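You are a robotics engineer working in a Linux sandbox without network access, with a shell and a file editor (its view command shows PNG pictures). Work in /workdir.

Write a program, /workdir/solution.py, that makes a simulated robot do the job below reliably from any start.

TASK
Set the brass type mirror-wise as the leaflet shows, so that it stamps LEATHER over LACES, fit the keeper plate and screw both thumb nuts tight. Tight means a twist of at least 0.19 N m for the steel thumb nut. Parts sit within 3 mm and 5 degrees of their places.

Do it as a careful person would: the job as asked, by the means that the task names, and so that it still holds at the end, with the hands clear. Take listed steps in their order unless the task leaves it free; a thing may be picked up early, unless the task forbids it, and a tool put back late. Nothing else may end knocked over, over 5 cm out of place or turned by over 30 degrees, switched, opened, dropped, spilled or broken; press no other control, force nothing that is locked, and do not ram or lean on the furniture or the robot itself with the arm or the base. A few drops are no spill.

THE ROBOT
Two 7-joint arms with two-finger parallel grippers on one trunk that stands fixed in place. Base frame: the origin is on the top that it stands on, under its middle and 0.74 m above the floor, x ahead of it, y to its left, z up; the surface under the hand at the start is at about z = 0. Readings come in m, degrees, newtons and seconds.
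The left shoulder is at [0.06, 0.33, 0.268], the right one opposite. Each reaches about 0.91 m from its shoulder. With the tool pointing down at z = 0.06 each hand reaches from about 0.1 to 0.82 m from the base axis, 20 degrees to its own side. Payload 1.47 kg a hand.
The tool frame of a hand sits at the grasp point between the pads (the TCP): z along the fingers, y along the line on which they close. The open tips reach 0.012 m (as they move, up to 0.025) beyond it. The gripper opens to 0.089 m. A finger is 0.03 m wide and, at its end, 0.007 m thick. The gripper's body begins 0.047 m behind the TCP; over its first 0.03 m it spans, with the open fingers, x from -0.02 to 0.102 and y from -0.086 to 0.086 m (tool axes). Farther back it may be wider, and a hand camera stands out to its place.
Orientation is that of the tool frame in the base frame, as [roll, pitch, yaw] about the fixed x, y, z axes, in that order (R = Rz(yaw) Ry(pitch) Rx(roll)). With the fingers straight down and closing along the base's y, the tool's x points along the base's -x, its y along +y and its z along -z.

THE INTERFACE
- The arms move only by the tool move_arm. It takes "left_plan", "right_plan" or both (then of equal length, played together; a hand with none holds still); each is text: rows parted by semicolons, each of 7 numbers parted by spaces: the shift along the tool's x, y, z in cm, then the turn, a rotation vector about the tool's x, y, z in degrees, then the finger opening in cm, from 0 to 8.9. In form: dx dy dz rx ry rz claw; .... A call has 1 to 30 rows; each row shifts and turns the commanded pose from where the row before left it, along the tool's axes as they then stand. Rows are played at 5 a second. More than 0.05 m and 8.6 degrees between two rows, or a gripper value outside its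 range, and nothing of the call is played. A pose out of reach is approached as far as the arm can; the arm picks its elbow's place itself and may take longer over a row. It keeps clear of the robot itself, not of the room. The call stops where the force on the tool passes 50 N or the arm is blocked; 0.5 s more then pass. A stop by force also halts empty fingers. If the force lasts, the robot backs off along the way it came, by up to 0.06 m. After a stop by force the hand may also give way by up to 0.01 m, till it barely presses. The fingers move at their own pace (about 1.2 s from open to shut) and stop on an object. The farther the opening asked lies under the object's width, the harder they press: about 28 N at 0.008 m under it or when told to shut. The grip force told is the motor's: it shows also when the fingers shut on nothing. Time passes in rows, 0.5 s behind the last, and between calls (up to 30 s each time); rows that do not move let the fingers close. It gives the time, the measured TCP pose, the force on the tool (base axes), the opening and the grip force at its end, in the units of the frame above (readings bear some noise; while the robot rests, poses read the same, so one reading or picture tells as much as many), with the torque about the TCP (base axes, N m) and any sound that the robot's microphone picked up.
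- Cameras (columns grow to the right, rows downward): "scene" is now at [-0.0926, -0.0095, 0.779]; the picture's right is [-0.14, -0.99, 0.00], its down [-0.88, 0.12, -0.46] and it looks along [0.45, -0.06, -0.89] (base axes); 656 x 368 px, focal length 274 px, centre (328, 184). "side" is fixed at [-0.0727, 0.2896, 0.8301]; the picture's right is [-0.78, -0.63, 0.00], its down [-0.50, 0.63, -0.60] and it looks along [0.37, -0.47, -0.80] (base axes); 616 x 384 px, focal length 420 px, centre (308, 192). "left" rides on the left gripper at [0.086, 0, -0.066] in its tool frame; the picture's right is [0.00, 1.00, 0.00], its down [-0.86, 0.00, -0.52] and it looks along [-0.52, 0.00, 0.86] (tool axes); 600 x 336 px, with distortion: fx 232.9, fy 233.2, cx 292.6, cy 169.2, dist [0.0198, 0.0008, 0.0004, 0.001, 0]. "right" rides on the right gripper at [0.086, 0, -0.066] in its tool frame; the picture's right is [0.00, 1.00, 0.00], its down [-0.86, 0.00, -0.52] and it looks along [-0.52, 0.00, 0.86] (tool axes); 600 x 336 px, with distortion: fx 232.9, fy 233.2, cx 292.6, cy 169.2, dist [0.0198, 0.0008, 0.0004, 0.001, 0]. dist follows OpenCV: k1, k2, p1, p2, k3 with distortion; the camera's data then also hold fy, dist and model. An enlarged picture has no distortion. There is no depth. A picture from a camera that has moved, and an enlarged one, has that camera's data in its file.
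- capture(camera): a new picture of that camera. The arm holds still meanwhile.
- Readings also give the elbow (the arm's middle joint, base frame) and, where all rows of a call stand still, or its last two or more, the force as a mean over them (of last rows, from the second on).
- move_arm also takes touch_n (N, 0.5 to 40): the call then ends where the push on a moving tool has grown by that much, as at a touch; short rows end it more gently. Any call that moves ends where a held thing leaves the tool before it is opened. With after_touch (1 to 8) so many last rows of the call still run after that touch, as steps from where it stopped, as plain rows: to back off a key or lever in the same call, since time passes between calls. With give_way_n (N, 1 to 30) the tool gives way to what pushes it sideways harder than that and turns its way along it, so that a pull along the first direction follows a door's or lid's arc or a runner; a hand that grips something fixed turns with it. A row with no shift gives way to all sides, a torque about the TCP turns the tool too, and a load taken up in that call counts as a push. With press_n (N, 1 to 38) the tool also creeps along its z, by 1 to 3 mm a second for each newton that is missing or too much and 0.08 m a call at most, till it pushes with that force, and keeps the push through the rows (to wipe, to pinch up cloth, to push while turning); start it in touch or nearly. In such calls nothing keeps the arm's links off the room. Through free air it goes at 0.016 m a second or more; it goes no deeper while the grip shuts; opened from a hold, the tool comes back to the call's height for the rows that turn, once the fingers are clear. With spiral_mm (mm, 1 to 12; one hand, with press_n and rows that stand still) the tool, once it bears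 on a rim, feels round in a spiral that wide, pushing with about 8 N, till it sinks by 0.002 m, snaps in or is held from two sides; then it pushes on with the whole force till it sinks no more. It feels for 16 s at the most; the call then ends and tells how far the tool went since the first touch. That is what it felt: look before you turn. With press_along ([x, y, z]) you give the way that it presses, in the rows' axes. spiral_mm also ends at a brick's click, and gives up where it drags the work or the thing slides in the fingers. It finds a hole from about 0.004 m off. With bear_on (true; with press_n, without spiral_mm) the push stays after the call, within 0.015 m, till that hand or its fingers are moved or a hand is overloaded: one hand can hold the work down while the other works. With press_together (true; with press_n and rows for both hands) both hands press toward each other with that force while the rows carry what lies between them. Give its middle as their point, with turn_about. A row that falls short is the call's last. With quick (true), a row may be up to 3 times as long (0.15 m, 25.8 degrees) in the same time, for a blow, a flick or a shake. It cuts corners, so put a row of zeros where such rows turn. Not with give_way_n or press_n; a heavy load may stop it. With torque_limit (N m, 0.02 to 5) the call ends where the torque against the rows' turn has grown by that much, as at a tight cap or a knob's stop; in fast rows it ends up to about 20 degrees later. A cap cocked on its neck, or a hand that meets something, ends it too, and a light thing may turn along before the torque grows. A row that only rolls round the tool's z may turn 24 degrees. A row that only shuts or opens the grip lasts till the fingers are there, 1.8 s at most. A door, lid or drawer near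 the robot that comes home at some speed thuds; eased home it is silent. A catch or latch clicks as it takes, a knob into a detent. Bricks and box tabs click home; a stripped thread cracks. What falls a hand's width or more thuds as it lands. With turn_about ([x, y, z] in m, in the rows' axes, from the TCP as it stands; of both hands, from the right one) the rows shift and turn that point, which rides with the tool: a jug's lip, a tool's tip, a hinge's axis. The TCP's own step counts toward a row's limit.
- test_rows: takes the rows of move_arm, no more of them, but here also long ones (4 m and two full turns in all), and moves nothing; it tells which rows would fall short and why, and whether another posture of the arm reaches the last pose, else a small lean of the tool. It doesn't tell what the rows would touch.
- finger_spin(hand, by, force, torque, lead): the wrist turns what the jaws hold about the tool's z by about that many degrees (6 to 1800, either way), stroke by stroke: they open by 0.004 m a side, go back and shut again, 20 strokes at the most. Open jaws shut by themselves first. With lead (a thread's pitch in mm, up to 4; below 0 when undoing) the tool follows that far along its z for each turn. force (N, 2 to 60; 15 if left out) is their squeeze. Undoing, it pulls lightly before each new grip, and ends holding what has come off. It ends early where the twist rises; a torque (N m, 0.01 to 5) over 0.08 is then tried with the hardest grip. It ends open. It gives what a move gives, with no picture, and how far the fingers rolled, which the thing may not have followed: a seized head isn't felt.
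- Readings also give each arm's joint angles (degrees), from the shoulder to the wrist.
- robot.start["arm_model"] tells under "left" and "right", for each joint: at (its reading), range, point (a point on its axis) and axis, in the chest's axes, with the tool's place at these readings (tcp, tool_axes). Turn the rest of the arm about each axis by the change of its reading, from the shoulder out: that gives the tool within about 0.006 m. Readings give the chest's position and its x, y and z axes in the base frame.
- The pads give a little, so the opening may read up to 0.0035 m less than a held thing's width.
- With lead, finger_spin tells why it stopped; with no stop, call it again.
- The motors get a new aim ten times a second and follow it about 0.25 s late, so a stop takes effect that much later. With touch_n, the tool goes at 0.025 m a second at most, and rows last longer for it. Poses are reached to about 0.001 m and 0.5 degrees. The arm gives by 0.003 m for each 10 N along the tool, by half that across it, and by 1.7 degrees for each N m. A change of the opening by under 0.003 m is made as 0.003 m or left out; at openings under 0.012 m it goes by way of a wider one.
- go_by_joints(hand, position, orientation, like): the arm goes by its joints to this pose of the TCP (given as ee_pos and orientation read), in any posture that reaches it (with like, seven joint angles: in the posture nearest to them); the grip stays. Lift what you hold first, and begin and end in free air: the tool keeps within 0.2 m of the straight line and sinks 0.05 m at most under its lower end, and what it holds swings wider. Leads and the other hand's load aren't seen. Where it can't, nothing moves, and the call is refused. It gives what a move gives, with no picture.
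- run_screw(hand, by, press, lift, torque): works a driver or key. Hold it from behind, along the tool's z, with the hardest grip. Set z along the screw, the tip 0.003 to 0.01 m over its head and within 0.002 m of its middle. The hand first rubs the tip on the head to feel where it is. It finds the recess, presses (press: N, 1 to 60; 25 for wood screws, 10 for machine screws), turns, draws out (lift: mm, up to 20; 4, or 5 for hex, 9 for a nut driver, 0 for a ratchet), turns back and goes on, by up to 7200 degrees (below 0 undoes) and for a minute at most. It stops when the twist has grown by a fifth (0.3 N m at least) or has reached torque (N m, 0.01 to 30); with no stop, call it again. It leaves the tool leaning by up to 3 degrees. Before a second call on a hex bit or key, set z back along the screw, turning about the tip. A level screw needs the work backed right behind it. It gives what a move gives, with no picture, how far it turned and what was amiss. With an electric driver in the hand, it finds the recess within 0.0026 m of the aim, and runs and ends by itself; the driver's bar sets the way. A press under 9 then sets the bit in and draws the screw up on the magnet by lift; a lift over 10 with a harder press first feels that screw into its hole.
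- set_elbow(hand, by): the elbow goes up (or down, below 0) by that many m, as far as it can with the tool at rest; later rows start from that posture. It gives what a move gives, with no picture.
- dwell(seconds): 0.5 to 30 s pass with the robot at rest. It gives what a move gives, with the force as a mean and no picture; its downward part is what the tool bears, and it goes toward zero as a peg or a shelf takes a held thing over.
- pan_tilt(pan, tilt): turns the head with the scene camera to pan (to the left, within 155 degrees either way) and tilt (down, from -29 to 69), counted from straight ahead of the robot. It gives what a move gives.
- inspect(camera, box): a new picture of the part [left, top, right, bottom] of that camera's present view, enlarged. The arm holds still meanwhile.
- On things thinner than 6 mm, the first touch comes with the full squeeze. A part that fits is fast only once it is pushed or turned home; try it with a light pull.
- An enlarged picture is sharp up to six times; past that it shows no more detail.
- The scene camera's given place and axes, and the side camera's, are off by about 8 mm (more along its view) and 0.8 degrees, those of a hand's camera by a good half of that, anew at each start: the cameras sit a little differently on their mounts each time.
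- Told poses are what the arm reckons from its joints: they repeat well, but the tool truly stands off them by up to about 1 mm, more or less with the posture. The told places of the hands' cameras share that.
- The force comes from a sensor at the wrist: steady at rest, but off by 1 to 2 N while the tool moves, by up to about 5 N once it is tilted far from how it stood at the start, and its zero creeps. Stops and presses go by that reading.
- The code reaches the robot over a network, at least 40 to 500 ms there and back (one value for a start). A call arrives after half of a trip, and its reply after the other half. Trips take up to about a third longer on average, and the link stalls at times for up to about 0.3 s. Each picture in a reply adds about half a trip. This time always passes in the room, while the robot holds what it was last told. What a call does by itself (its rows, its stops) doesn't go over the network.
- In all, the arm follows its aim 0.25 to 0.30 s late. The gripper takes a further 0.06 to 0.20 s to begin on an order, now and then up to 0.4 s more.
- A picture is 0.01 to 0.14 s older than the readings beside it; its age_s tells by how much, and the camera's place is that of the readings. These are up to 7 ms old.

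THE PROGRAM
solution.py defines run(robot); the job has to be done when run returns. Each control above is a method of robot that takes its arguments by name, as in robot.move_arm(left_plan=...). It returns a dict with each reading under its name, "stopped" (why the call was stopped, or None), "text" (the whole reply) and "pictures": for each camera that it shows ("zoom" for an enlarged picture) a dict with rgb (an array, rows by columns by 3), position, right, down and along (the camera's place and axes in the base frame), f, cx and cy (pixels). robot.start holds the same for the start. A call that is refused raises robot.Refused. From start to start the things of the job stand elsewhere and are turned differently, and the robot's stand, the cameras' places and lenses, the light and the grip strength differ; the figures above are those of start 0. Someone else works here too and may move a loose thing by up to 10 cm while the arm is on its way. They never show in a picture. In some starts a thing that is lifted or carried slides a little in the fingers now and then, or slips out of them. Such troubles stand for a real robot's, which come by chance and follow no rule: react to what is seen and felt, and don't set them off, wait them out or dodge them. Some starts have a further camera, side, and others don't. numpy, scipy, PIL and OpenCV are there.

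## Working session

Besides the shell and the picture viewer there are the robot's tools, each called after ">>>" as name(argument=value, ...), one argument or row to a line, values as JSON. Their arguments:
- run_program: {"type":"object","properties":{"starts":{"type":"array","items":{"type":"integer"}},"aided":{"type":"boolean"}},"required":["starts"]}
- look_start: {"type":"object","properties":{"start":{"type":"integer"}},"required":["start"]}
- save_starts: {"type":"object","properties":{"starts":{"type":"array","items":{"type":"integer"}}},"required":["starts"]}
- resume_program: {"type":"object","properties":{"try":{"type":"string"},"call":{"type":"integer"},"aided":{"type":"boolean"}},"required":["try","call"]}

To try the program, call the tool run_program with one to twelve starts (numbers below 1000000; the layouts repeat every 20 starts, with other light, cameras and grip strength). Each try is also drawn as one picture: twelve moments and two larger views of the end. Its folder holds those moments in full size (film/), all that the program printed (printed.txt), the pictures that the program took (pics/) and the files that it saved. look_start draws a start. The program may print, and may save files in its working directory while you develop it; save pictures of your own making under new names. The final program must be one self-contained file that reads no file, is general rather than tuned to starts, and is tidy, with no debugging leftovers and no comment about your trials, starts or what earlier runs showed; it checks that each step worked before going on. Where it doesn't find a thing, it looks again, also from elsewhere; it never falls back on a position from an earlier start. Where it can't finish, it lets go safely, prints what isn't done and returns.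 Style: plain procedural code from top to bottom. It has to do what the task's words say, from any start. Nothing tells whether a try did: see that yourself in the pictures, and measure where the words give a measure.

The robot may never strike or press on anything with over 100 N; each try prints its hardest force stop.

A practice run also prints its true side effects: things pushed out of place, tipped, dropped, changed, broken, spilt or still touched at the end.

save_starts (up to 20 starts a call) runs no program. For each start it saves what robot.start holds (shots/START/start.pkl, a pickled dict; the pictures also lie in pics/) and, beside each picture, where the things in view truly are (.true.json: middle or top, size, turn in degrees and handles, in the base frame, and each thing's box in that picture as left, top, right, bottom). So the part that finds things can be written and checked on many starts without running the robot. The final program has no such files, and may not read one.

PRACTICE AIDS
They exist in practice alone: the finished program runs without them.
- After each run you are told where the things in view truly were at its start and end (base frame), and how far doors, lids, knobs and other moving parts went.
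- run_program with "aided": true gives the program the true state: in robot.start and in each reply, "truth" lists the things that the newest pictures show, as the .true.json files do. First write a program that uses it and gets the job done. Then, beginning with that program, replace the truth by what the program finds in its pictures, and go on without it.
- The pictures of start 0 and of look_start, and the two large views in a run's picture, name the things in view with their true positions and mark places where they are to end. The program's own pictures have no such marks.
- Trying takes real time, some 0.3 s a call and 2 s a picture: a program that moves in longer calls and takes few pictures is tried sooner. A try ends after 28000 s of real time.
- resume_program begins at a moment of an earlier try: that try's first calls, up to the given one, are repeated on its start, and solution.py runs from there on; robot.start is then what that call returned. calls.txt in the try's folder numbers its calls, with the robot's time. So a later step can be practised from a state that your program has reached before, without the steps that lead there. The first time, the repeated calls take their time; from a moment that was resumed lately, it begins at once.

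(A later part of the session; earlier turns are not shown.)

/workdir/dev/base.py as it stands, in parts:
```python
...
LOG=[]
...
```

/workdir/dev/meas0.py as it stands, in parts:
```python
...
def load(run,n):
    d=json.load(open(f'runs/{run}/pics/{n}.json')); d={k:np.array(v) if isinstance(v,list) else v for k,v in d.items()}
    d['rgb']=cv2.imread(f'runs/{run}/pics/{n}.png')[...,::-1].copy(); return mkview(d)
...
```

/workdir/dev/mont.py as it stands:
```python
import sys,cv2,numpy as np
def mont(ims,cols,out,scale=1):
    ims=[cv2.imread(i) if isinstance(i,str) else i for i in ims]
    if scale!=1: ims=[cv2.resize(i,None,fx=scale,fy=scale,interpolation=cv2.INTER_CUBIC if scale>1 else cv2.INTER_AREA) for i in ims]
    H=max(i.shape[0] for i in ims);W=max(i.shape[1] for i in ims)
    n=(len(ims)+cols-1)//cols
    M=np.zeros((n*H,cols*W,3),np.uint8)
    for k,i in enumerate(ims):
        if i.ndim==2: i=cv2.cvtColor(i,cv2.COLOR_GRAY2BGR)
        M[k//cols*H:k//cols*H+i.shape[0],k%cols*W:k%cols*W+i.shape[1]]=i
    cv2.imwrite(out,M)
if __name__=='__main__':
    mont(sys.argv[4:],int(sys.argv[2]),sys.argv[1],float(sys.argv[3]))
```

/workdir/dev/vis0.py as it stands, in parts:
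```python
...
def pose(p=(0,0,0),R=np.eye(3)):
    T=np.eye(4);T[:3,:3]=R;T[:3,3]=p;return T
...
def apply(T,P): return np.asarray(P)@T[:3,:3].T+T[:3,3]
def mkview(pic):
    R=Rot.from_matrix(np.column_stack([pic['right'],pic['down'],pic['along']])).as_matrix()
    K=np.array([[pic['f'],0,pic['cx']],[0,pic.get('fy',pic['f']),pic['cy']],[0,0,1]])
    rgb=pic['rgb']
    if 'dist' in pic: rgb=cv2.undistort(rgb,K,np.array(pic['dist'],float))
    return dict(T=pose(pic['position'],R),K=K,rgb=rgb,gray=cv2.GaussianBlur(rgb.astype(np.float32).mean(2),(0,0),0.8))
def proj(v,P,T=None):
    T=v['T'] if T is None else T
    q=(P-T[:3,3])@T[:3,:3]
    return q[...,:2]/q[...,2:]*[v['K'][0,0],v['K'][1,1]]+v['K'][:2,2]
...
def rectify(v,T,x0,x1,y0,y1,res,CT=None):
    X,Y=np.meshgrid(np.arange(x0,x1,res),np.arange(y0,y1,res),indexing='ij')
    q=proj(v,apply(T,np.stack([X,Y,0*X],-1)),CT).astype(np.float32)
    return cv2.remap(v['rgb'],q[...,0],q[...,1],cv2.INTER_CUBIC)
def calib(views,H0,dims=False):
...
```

>>> run_program(
  starts=[1,7,16],
  aided=true,
)

```text
start 1: the program crashed; ended at 123 s after 82 calls; force stops 0; side effects: none; picture: runs/006_start1/film.png
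truly, at the start (base frame, m): type holder middle [0.339, 0.065, 0.029], turned -90.0 degrees; letter l block middle [0.363, -0.134, 0.026], turned 82.0 degrees; letter e block middle [0.441, 0.21, 0.026], turned 95.0 degrees; letter a block middle [0.22, -0.064, 0.026], turned 179.0 degrees; letter t block middle [0.285, 0.329, 0.026], turned -145.0 degrees; letter h block middle [0.488, 0.027, 0.012], turned -89.0 degrees; letter e block middle [0.468, 0.108, 0.008], turned -51.0 degrees; letter r block middle [0.462, -0.105, 0.012], turned 40.0 degrees; letter l block middle [0.277, 0.232, 0.026], turned -170.0 degrees; letter a block middle [0.477, -0.062, 0.011], turned 85.0 degrees; letter c block middle [0.395, -0.096, 0.026], turned -59.0 degrees; letter e block middle [0.361, -0.22, 0.026], turned 58.0 degrees; letter s block middle [0.442, 0.245, 0.026], turned 70.0 degrees; blue keeper plate middle [0.2, 0.065, 0.024], turned -90.0 degrees; steel thumb nut middle [0.204, 0.289, 0.019], turned -149.0 degrees; steel thumb nut middle [0.452, -0.159, 0.013], turned 116.0 degrees
truly, at the end (base frame, m): type holder middle [0.339, 0.065, 0.029], turned -90.0 degrees; letter l block middle [0.363, -0.134, 0.026], turned 82.0 degrees; letter e block middle [0.441, 0.21, 0.026], turned 95.0 degrees; letter a block middle [0.22, -0.064, 0.026], turned 179.0 degrees; letter t block middle [0.285, 0.329, 0.026], turned -145.0 degrees; letter h block middle [0.488, 0.027, 0.012], turned -89.0 degrees; letter e block middle [0.468, 0.108, 0.008], turned -51.0 degrees; letter r block middle [0.462, -0.105, 0.012], turned 40.0 degrees; letter l block middle [0.277, 0.232, 0.026], turned -170.0 degrees; letter a block middle [0.477, -0.062, 0.011], turned 85.0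 degrees; letter c block middle [0.395, -0.096, 0.026], turned -59.0 degrees; letter e block middle [0.361, -0.22, 0.026], turned 58.0 degrees; letter s block middle [0.442, 0.245, 0.026], turned 70.0 degrees; blue keeper plate middle [0.2, 0.065, 0.024], turned -90.0 degrees; steel thumb nut middle [0.204, 0.289, 0.019], turned -149.0 degrees; steel thumb nut middle [0.452, -0.159, 0.013], turned 116.0 degrees
Traceback (most recent call last):
  File "solution.py", line 73, in run
    go(h,[0.3,s*0.25,0.25],s*90); go(h,[0.28,s*0.45,0.33],s*90)
                                  ~~^^^^^^^^^^^^^^^^^^^^^^^^^^^
  File "solution.py", line 19, in go
    if 'out of reach' in S.r['text'] or (S.r['stopped'] and not kw): raise RuntimeError(S.r['text'])
                                                                     ^^^^^^^^^^^^^^^^^^^^^^^^^^^^^^^
RuntimeError: t: 123.1
left_ee_pos: [0.2796, 0.4495, 0.3293]
left_orientation: [-179.9, -0.1, -89.8]
left_contact_force: [0.0, -0.2, 0.0]
left_ft_torque: [0.02, -0.01, 0.0]
left_grip_width: 0.0888
left_finger_force: 0.1
left_joint angles: [1.1, -48.8, -18.3, 136.9, -13.5, 90.3, -101.2]
left_elbow: [-0.127, 0.35, 0.4981]
right_ee_pos: [0.2806, -0.4287, 0.3202]
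right_orientation: [-179.7, -0.2, 90.3]
right_contact_force: [0.2, 0.3, 0.3]
right_ft_torque: [-0.03, 0.03, -0.01]
right_grip_width: 0.0888
right_finger_force: 0.0
right_joint angles: [42.7, -66.3, -34.2, 136.7, -31.7, 103.3, -70.9]
right_elbow: [-0.104, -0.5219, 0.4249]
right joints allow a turn about the tool's z of: [360.0, -160.0]
the right forearm leant on something, up to 43 N
chest position: [-0.0, -0.0003, 0.2679]
chest axes: [[1.0, 0.0, 0.0], [0.0, 1.0, 0.0], [0.0, 0.0, 1.0]]
head pan, tilt: [0.0, 62.0]
hardest press of base, trunk or arm so far: 37 N
stops so far: 1
stopped in row 6 (right hand): the arm was blocked (forearm on something outside); the commanded pose is now the measured one

start 7: the program crashed; ended at 45 s after 34 calls; force stops 0; side effects: pressed on wallx- with the arm or base; picture: runs/006_start7/film.png
truly, at the start (base frame, m): type holder middle [0.339, 0.065, 0.029], turned -90.0 degrees; letter l block middle [0.476, -0.134, 0.011], turned 64.0 degrees; letter e block middle [0.44, 0.166, 0.026], turned -170.0 degrees; letter a block middle [0.387, -0.219, 0.026], turned -112.0 degrees; letter t block middle [0.246, 0.231, 0.026], turned -180.0 degrees; letter h block middle [0.467, 0.051, 0.011], turned -90.0 degrees; letter e block middle [0.383, 0.242, 0.026], turned 65.0 degrees; letter r block middle [0.478, -0.089, 0.008], turned 157.0 degrees; letter l block middle [0.21, 0.278, 0.026], turned 121.0 degrees; letter a block middle [0.398, -0.138, 0.026], turned 89.0 degrees; letter c block middle [0.318, 0.197, 0.026], turned 150.0 degrees; letter e block middle [0.172, -0.103, 0.026], turned -116.0 degrees; letter s block middle [0.47, 0.264, 0.008], turned 146.0 degrees; blue keeper plate middle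 [0.2, 0.065, 0.024], turned -90.0 degrees; steel thumb nut middle [0.266, 0.39, 0.005], turned 21.0 degrees; steel thumb nut middle [0.294, -0.189, 0.019], turned -9.0 degrees
truly, at the end (base frame, m): type holder middle [0.339, 0.065, 0.029], turned -90.0 degrees; letter l block middle [0.476, -0.134, 0.011], turned 64.0 degrees; letter e block middle [0.44, 0.166, 0.026], turned -170.0 degrees; letter a block middle [0.387, -0.219, 0.026], turned -112.0 degrees; letter t block middle [0.246, 0.231, 0.026], turned -180.0 degrees; letter h block middle [0.467, 0.051, 0.011], turned -90.0 degrees; letter e block middle [0.383, 0.242, 0.026], turned 65.0 degrees; letter r block middle [0.478, -0.089, 0.008], turned 157.0 degrees; letter l block middle [0.21, 0.278, 0.026], turned 121.0 degrees; letter a block middle [0.398, -0.138, 0.026], turned 89.0 degrees; letter c block middle [0.318, 0.197, 0.026], turned 150.0 degrees; letter e block middle [0.172, -0.103, 0.026], turned -116.0 degrees; letter s block middle [0.47, 0.264, 0.008], turned 146.0 degrees; blue keeper plate middle [0.2, 0.065, 0.024], turned -90.0 degrees; steel thumb nut middle [0.266, 0.39, 0.005], turned 21.0 degrees; steel thumb nut middle [0.294, -0.189, 0.019], turned -9.0 degrees
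short [ 0.172 -0.103  0.026] -90 0.02 -0.1
Traceback (most recent call last):
  File "solution.py", line 69, in run
    camat(h,[*(c+R@[back,side,0])[:2],0.2],yaw,0)
    ~~~~~^^^^^^^^^^^^^^^^^^^^^^^^^^^^^^^^^^^^^^^^
  File "solution.py", line 23, in camat
    go(h,np.array(c)-down(yaw,tilt)@CAM,yaw,tilt)
    ~~^^^^^^^^^^^^^^^^^^^^^^^^^^^^^^^^^^^^^^^^^^^
  File "solution.py", line 17, in go
    S.r=S.robot.move_arm(**{h+'_plan':';'.join(rs[i:i+30])},**kw)
        ~~~~~~~~~~~~~~~~^^^^^^^^^^^^^^^^^^^^^^^^^^^^^^^^^^^^^^^^^
Refused: row 1 steps farther than a row can; nothing moved

start 16: the program ran to its end; ended at 158 s after 129 calls; force stops 0; side effects: none; picture: runs/006_start16/film.png
truly, at the start (base frame, m): type holder middle [0.389, -0.035, 0.029], turned -90.0 degrees; letter l block middle [0.517, -0.068, 0.008], turned -31.0 degrees; letter e block middle [0.525, 0.062, 0.011], turned -97.0 degrees; letter a block middle [0.329, -0.281, 0.026], turned -179.0 degrees; letter t block middle [0.329, 0.244, 0.026], turned 180.0 degrees; letter h block middle [0.524, 0.079, 0.011], turned 88.0 degrees; letter e block middle [0.509, -0.027, 0.012], turned 162.0 degrees; letter r block middle [0.436, -0.255, 0.026], turned -31.0 degrees; letter l block middle [0.329, 0.159, 0.026], turned -52.0 degrees; letter a block middle [0.515, -0.135, 0.012], turned 168.0 degrees; letter c block middle [0.401, 0.122, 0.026], turned -74.0 degrees; letter e block middle [0.394, -0.326, 0.026], turned -10.0 degrees; letter s block middle [0.453, 0.099, 0.026], turned 67.0 degrees; blue keeper plate middle [0.25, -0.035, 0.024], turned -90.0 degrees; steel thumb nut middle [0.275, 0.173, 0.019], turned -9.0 degrees; steel thumb nut middle [0.34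, -0.192, 0.019], turned 45.0 degrees
truly, at the end (base frame, m): type holder middle [0.389, -0.035, 0.029], turned -90.0 degrees; letter l block middle [0.517, -0.068, 0.008], turned -31.0 degrees; letter e block middle [0.525, 0.062, 0.011], turned -97.0 degrees; letter a block middle [0.329, -0.281, 0.026], turned -179.0 degrees; letter t block middle [0.329, 0.244, 0.026], turned 180.0 degrees; letter h block middle [0.524, 0.079, 0.011], turned 88.0 degrees; letter e block middle [0.509, -0.027, 0.012], turned 162.0 degrees; letter r block middle [0.436, -0.255, 0.026], turned -31.0 degrees; letter l block middle [0.329, 0.159, 0.026], turned -52.0 degrees; letter a block middle [0.515, -0.135, 0.012], turned 168.0 degrees; letter c block middle [0.401, 0.122, 0.026], turned -74.0 degrees; letter e block middle [0.394, -0.326, 0.026], turned -10.0 degrees; letter s block middle [0.453, 0.099, 0.026], turned 67.0 degrees; blue keeper plate middle [0.25, -0.035, 0.024], turned -90.0 degrees; steel thumb nut middle [0.275, 0.173, 0.019], turned -9.0 degrees; steel thumb nut middle [0.34, -0.192, 0.019], turned 45.0 degrees
```

```bash
cd /workdir; python3 - <<'EOF'
import pickle,sys,numpy as np,cv2
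sys.path.insert(0,'dev')
from mont import mont
L,T=pickle.load(open('runs/006_start16/log.pkl','rb'))
for l in L:
    if l[0]=='settle': print(*l[1:],end=' | ' if l[2]<3 else '\n')
P=[cv2.imdecode(l[3]['rgb'],1)[...,::-1] for l in L if l[0]=='pic']
print(len(P))
mont([cv2.resize(p,(400,224),interpolation=cv2.INTER_AREA) for p in P[1:6]+P[8:11]+P[20:26]+P[-12:-2]],4,'tmp/a.png')
EOF
```

```text
0 0 [-0.6  0.  -0.9] [ 0.  -0.2  0. ] | 0 1 [0.9 0.  0.2] [ 0.1 -0.3  0.3] | 0 2 [-0.4 -0.1 -0.1] [ 0.   0.3 -0.3] | 0 3 [-0.3 -0.1  0. ] [ 0.   0.2 -0.2]
1 0 [ 0.6  0.1 -0.3] [ 0.  -0.2  0.3] | 1 1 [-0.5  0.4 -0.4] [ 0.1 -0.3  0.3] | 1 2 [-0.5  0.5  0.6] [ 0.   0.2 -0.3] | 1 3 [ 0.6 -0.6 -0.5] [ 0.   0.2 -0.2]
2 0 [-0.2  0.1  0.4] [ 0.  -0.3  0.3] | 2 1 [-0.5  0.3  0.3] [ 0.   0.2 -0.2] | 2 2 [0.5 0.2 0.4] [ 0.  -0.2  0.2] | 2 3 [ 0.4 -0.8 -0.5] [-0. -0.  0.]
3 0 [-0.6 -0.2 -0.6] [-0.1  0.   0. ] | 3 1 [0.4 0.5 0.5] [-0.  -0.   0.1] | 3 2 [-0.1 -0.4  0.3] [-0. -0.  0.] | 3 3 [-0.2 -0.3 -0.9] [-0. -0.  0.]
54
```

View /workdir/tmp/a.png

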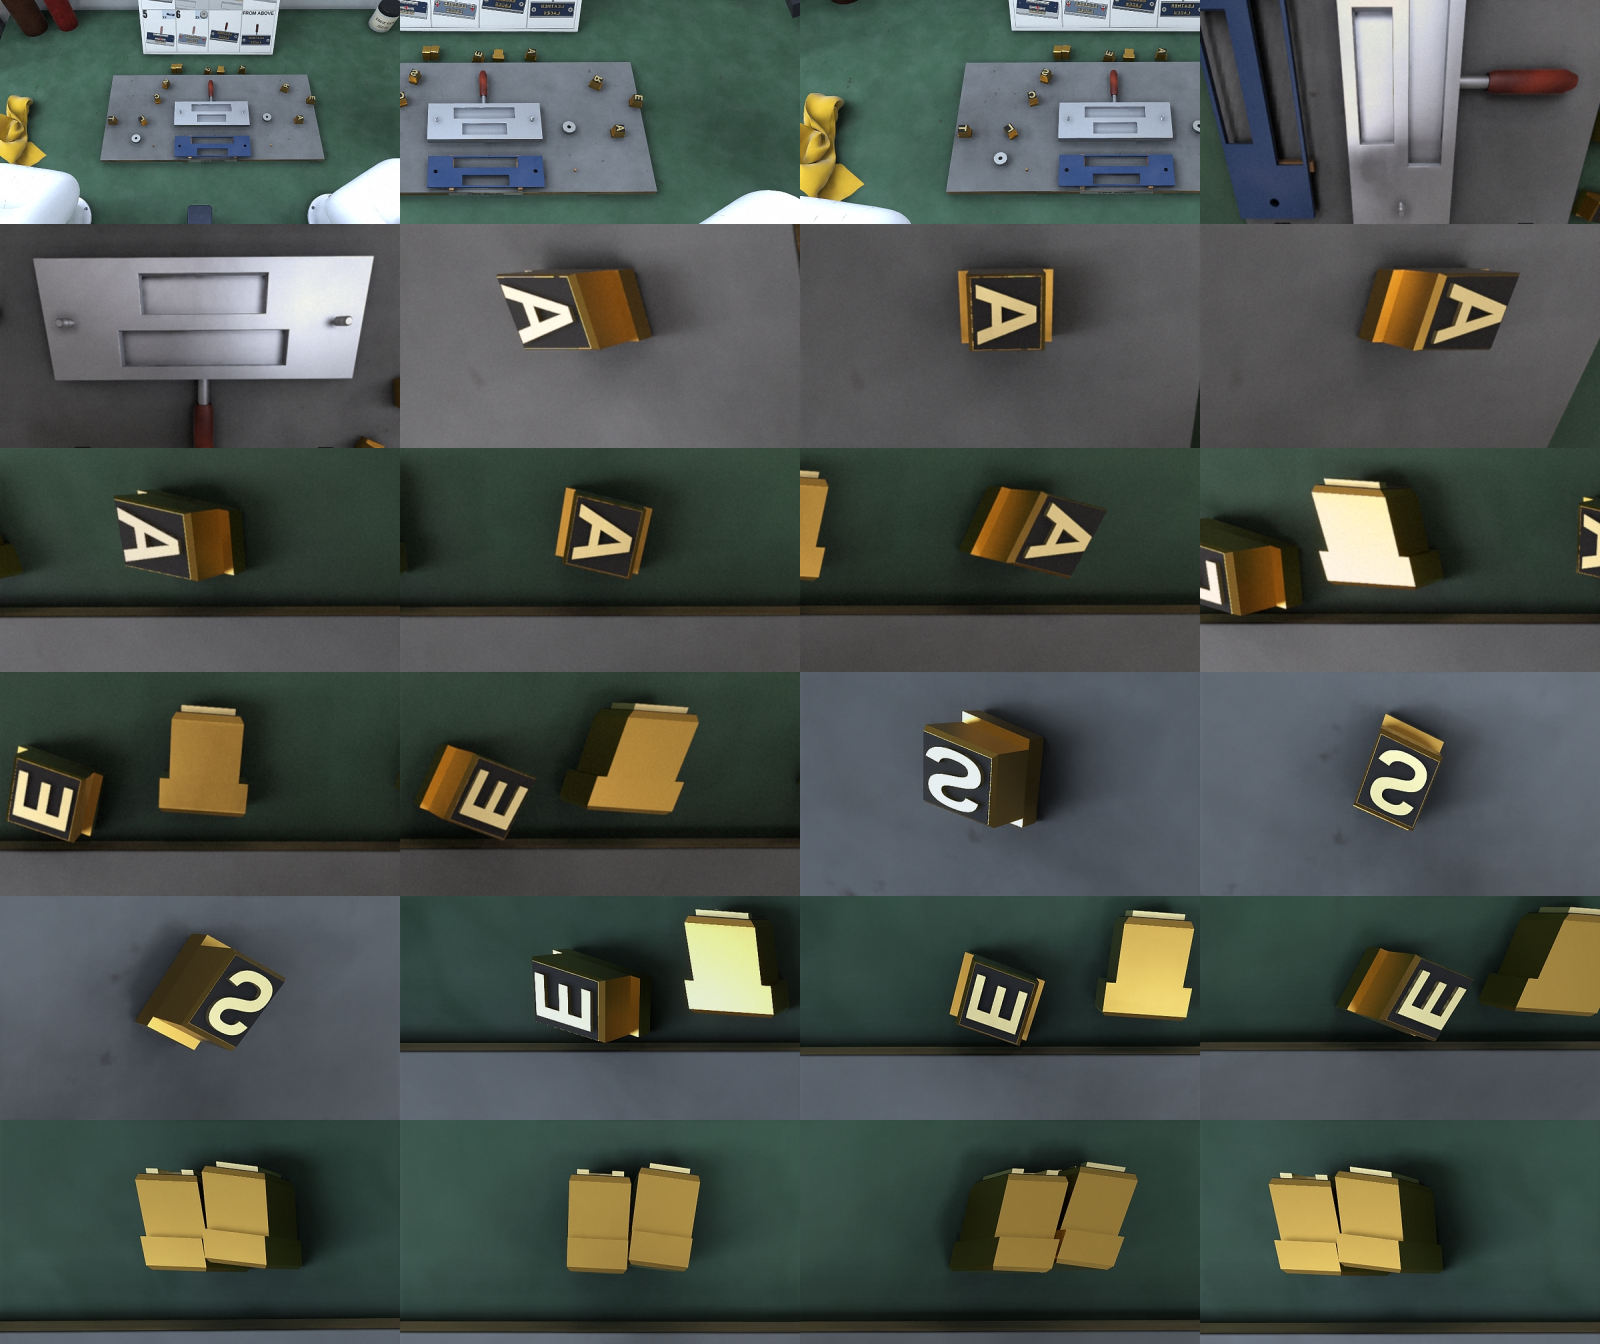

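```bash
cd /workdir
cat > dev/arm0.py <<'EOF'
import pickle,numpy as np,glob
from scipy.spatial.transform import Rotation as Rot
np.set_printoptions(precision=2,suppress=True,linewidth=200)
st=pickle.load(open('shots/0/start.pkl','rb'));M=st['arm_model']
def fk(h,q):
    m=M[h];R=np.eye(3);t=np.zeros(3);P=[];A=[]
    for a,p,d in zip(np.array(m['axis']),np.array(m['point']),np.radians(np.array(q)-m['at'])):
        P.append(R@p+t);A.append(R@a)
        r=Rot.from_rotvec(a*d).as_matrix();t=t+R@(p-r@p);R=R@r
    tcp=R@m['tcp']+t
    P=np.array(P);A=np.array(A)
    return tcp+[0,0,.268],R@np.array(m['tool_axes']).T,P+[0,0,.268],np.vstack([np.cross(A,tcp-P).T,A.T])
if __name__=='__main__':
  for h in ('right','left'):
    Q=[];info=[]
    for f in glob.glob('runs/00[56]*/log.pkl'):
        L,T=pickle.load(open(f,'rb'))
        for l in L:
            if l[0]=='move' and l[1]==h: Q.append(l[2][h+'_joint angles']);info.append(l[3])
    Q=np.array(Q);N=np.array([np.linalg.svd(fk(h,q)[3])[2][-1] for q in Q]);N*=np.sign(N[:,2:3])
    # equilibrium n.W(q-q0)=0
    A=np.hstack([N*Q/57.3,-N]);u,s,vt=np.linalg.svd(A,full_matrices=False);print(h,len(Q),s[-4:]);print(vt[-1][:7],vt[-1][7:]/vt[-1][:7]*57.3)
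    from scipy.optimize import least_squares
    r=least_squares(lambda x:np.r_[(N*(Q-x)).sum(1),(x-Q.mean(0))*0.05],Q.mean(0),loss='soft_l1');print('home',r.x,np.percentile(np.abs(r.fun),[50,90]))
    if h=='right':
        L,T=pickle.load(open('runs/006_start16/log.pkl','rb'))
        for l in [l for l in L if l[0]=='move' and l[1]==h][28:52:2]: print(l[3][0],l[3][1:],np.round(l[2][h+'_joint angles']).astype(int),np.array(l[2][h+'_elbow']))
  for i in range(0,20,4):
    s=pickle.load(open(f'shots/{i}/start.pkl','rb'));print(np.round(s['right_joint angles']).astype(int),np.round(s['left_joint angles']).astype(int),s['right_elbow'])
EOF
python3 dev/arm0.py
python3 - <<'EOF'
import sys;sys.path.insert(0,'/workdir/dev')
from vis0 import *
from mont import mont
import json
out=[]
for s in (1,15):
    st=pickle.load(open(f'/workdir/shots/{s}/start.pkl','rb'))
    v=mkview(st['pictures']['scene'])
    im=np.ascontiguousarray(rectify(v,np.eye(4),-0.2,1.0,-0.9,1.0,0.0025)[::-1,::-1,::-1])
    for x in np.arange(-0.2,1.0,0.2): cv2.line(im,(0,int((1-x)/.0025)),(2000,int((1-x)/.0025)),(0,0,255) if abs(x)<.01 else (255,255,0),1)
    for y in np.arange(-0.8,1.0,0.2): cv2.line(im,(int((1-y)/.0025),0),(int((1-y)/.0025),2000),(0,0,255) if abs(y)<.01 else (255,255,0),1)
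    out.append(im)
mont(out,2,'/workdir/tmp/a.png')
EOF
```

```text
right 189 [0.11 0.06 0.03 0.01]
[-0.    0.01  0.    0.12 -0.1  -0.04 -0.  ] [-223.53  -50.29  968.2   459.75   -6.73    4.7  -864.72]
home [  44.45    0.28  -15.9   123.62 -277.38  340.89 -359.2 ] [ 9.68 33.94]
[ 0.33 -0.44  0.13] (-180, 0) [ 16 -36 -39 159 -27  53   0] [-0.06 -0.4   0.53]
[ 0.33 -0.22  0.13] (-180, 0) [ 37 -29 -14 160  -9  49  30] [-0.01 -0.4   0.55]
[ 0.37 -0.26  0.13] (-180, 0) [ 34 -23 -20 155 -11  47  22] [ 0.01 -0.38  0.56]
[ 0.45 -0.24  0.13] (-180, 0) [ 33  -6 -21 140  -3  46  14] [ 0.09 -0.34  0.56]
[ 0.45 -0.03  0.13] (-180, 0) [ 49  12 -11 119   3  50  36] [ 0.14 -0.26  0.55]
[ 0.45 -0.07  0.13] (-180, 0) [ 44   7 -11 125   2  48  32] [ 0.13 -0.27  0.55]
[ 0.3  -0.25  0.25] (-90, 0) [ 46 -50 -21 150 -16  78 -54] [-0.06 -0.48  0.49]
left 110 [0.19 0.11 0.08 0.01]
[ 0.   -0.   -0.    0.25 -0.06 -0.06  0.  ] [  364.23   -27.03  -147.34   216.52    10.88    60.85 -1191.69]
home [  20.59  -52.68   11.96 -586.82 -349.13   83.08 -389.17] [18.21 43.93]
[  66  -53  -35  127  -28  100 -142] [  42  -14   -4  111   -1   83 -142] [0.001, -0.533, 0.4779]
[  87  -22  -53  118  -18   76 -139] [  51  -36  -18  125  -10   90 -143] [0.097, -0.4151, 0.5509]
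[  63  -36  -25  124  -15   90 -138] [  40  -14   -2  118    0   76 -142] [0.018, -0.4598, 0.5329]
[  78  -36  -46  125  -26   83 -138] [  61  -24  -22  118   -9   85 -139] [0.067, -0.4799, 0.5251]
[  73  -45  -39  121  -27   96 -140] [  47  -13   -8  113   -2   80 -140] [0.0398, -0.5119, 0.5029]
```

View /workdir/tmp/a.png

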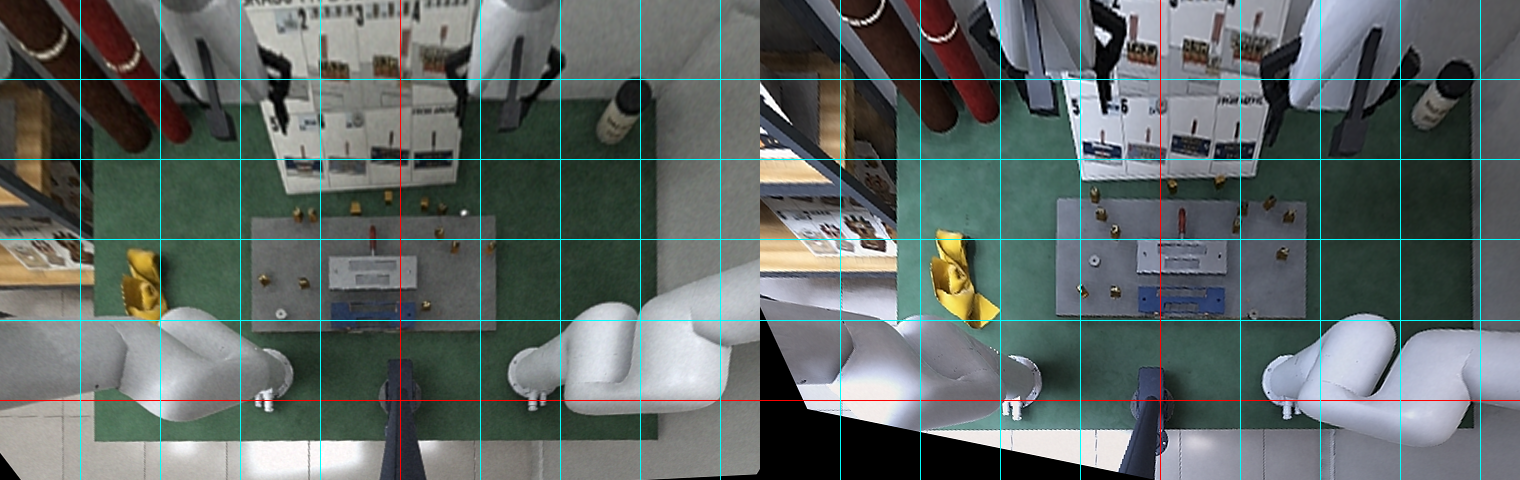

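```bash
cd /workdir
cat > dev/meas2.py <<'EOF'
import sys;sys.path.insert(0,'dev')
from meas0 import *
L,T=pickle.load(open('runs/006_start16/log.pkl','rb'))
def V(l):
    p=dict(l[3]);p['rgb']=cv2.imdecode(p['rgb'],1);return mkview(p)
t=[t for t in T if t['name']=='type holder'][0]
H0=pose(t['centre'],Rot.from_euler('z',t['yaw']+90,degrees=True).as_matrix())@pose([-.039,0,0.001])
out=[]
for h in ('right','left'):
    x,(C,H),r=calib([V(l) for l in L if l[0]=='pic' and l[1]==h and l[2]=='cal'],H0);print(h,x[6:9]*1000)
    for t in T:
        ls=[l for l in L if l[0]=='pic' and l[1]==h and l[2][0]=='look' and l[2][2]==tuple(t['centre'])]
        if ls and t['tilt'] in (90,) or ls and t['name']=='letter r block':
            v=V(ls[1]);c=np.array(t['centre'])
            z=0.0158 if t['tilt']==90 else 0.037
            G=pose([c[0],c[1],z+H[2,3]-0.03],Rot.from_euler('z',t['yaw'],degrees=True).as_matrix())
            im=np.ascontiguousarray(rectify(v,G,-.016,.016,-.016,.016,0.00005,v['T']@C)[...,::-1])
            for k in range(0,640,20): cv2.line(im,(k,0),(k,8 if k%100!=20 else 20),(255,255,255));cv2.line(im,(0,k),(8 if k%100!=20 else 20,k),(255,255,255))
            out.append(im)
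mont(out,2,'tmp/a.png')
# leaflet: corners from the scene picture
for s in ('005_start10','006_start16'):
    L,T=pickle.load(open(f'runs/{s}/log.pkl','rb'))
    l=[l for l in L if l[0]=='pic' and l[2]=='scene'][0]
    v=V(l) if s[2]=='6' else mkview(l[3])
    cv2.imwrite(f'tmp/{s}.png',cv2.resize(v['rgb'][:170,240:460,::-1],None,fx=3,fy=3,interpolation=cv2.INTER_CUBIC))
mont(out+['tmp/005_start10.png','tmp/006_start16.png'],2,'tmp/a.png')
EOF
python3 dev/meas2.py
```

```text
right [-0.15 -0.12  7.45]
left [-0.35  0.42 33.66]
```

View /workdir/tmp/a.png

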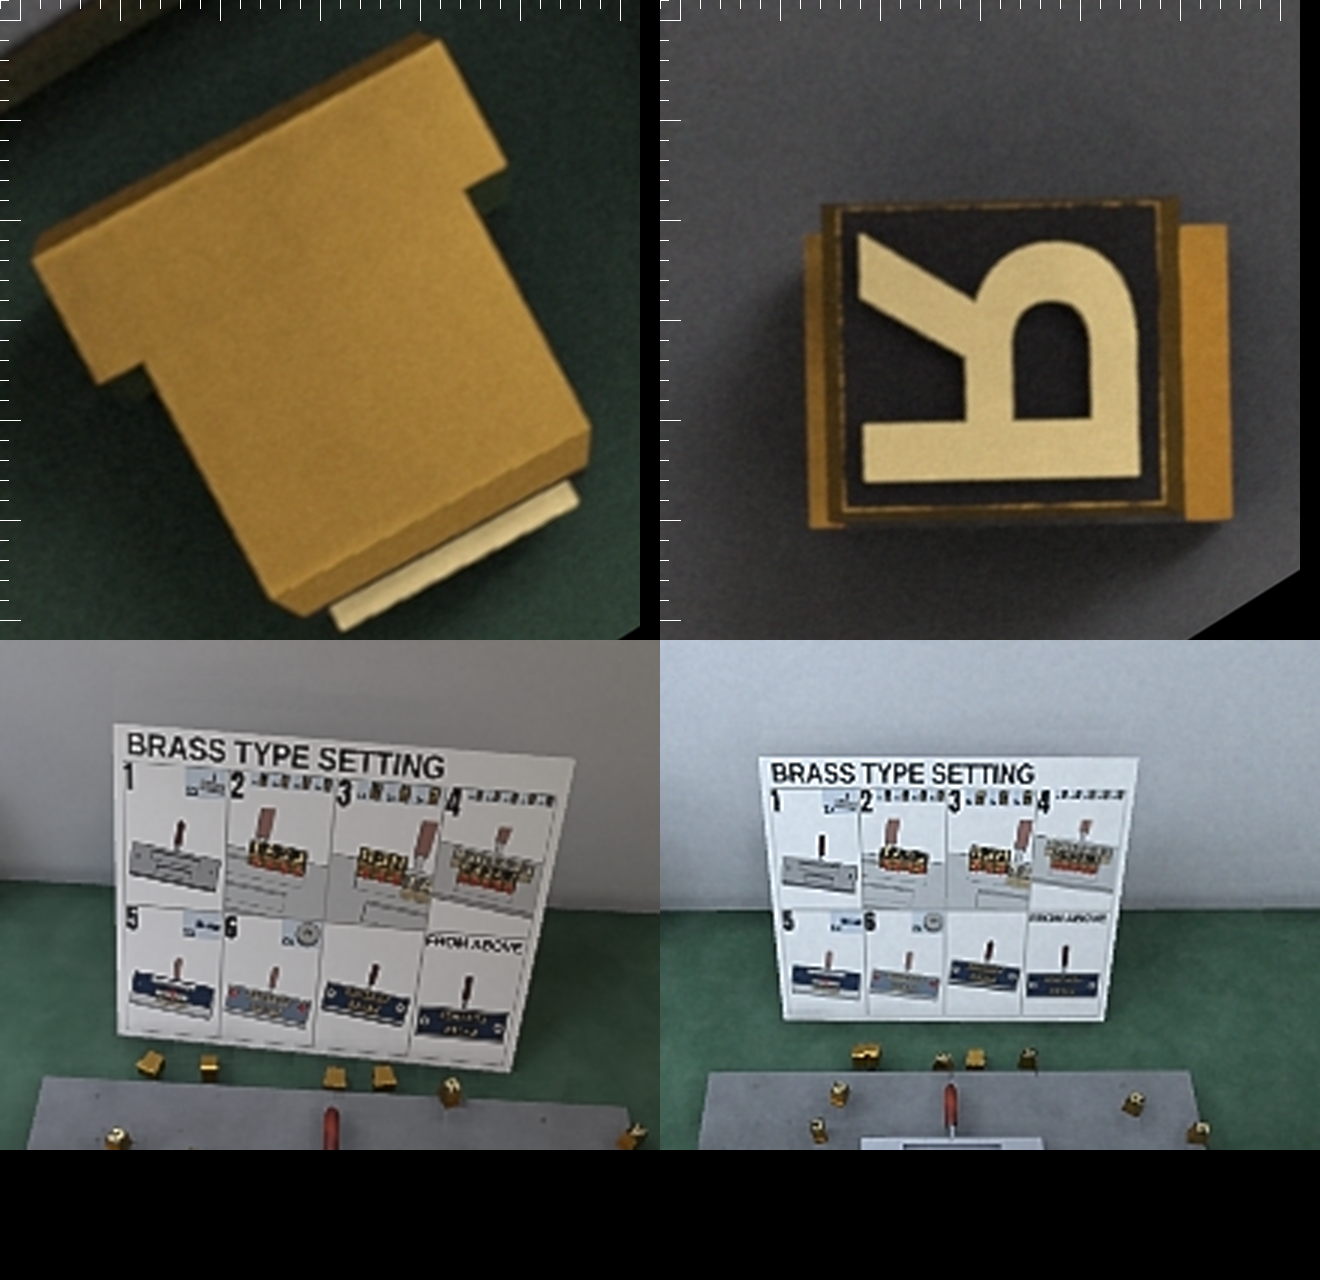

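```bash
cd /workdir
python3 - <<'EOF'
import sys;sys.path.insert(0,'dev')
from vis0 import *
for s,px in (('006_start16',[(783-660,1018),(1105-660,1020),(1139-660,758),(759-660,757)]),('005_start10',[(118,1035),(512,1072),(575,759),(113,724)])):
    L,T=pickle.load(open(f'runs/{s}/log.pkl','rb'))
    p=dict([l for l in L if l[0]=='pic' and l[2]=='scene'][0][3]);p['rgb']=np.zeros((4,4,3),np.uint8);v=mkview(p)
    u=(np.array(px)-[0,640]+0.5)/3-0.5+[240,0]
    def f(x):
        G=pose([x[0],x[1],0],Rot.from_euler('ZY',[x[2],x[3]],degrees=True).as_matrix())
        return (proj(v,apply(G,[[0,x[4]/2,0],[0,-x[4]/2,0],[0,-x[4]/2,x[5]],[0,x[4]/2,x[5]]]))-u).ravel()
    r=least_squares(f,[.55,0,0,15,.43,.3]);print(r.x.round(3),r.fun.round(1))
EOF
```

```text
[ 5.8200e-01 -2.6000e-02 -4.9800e-01  3.1201e+01  4.2400e-01  2.9900e-01] [ 0.1  0.   0.1 -0.  -0.1  0.1 -0.1 -0.1]
[ 5.3500e-01 -4.0000e-03 -2.9700e+00  3.1853e+01  4.2600e-01  3.0200e-01] [-0.1 -0.  -0.1  0.   0.1 -0.1  0.1  0.1]
```

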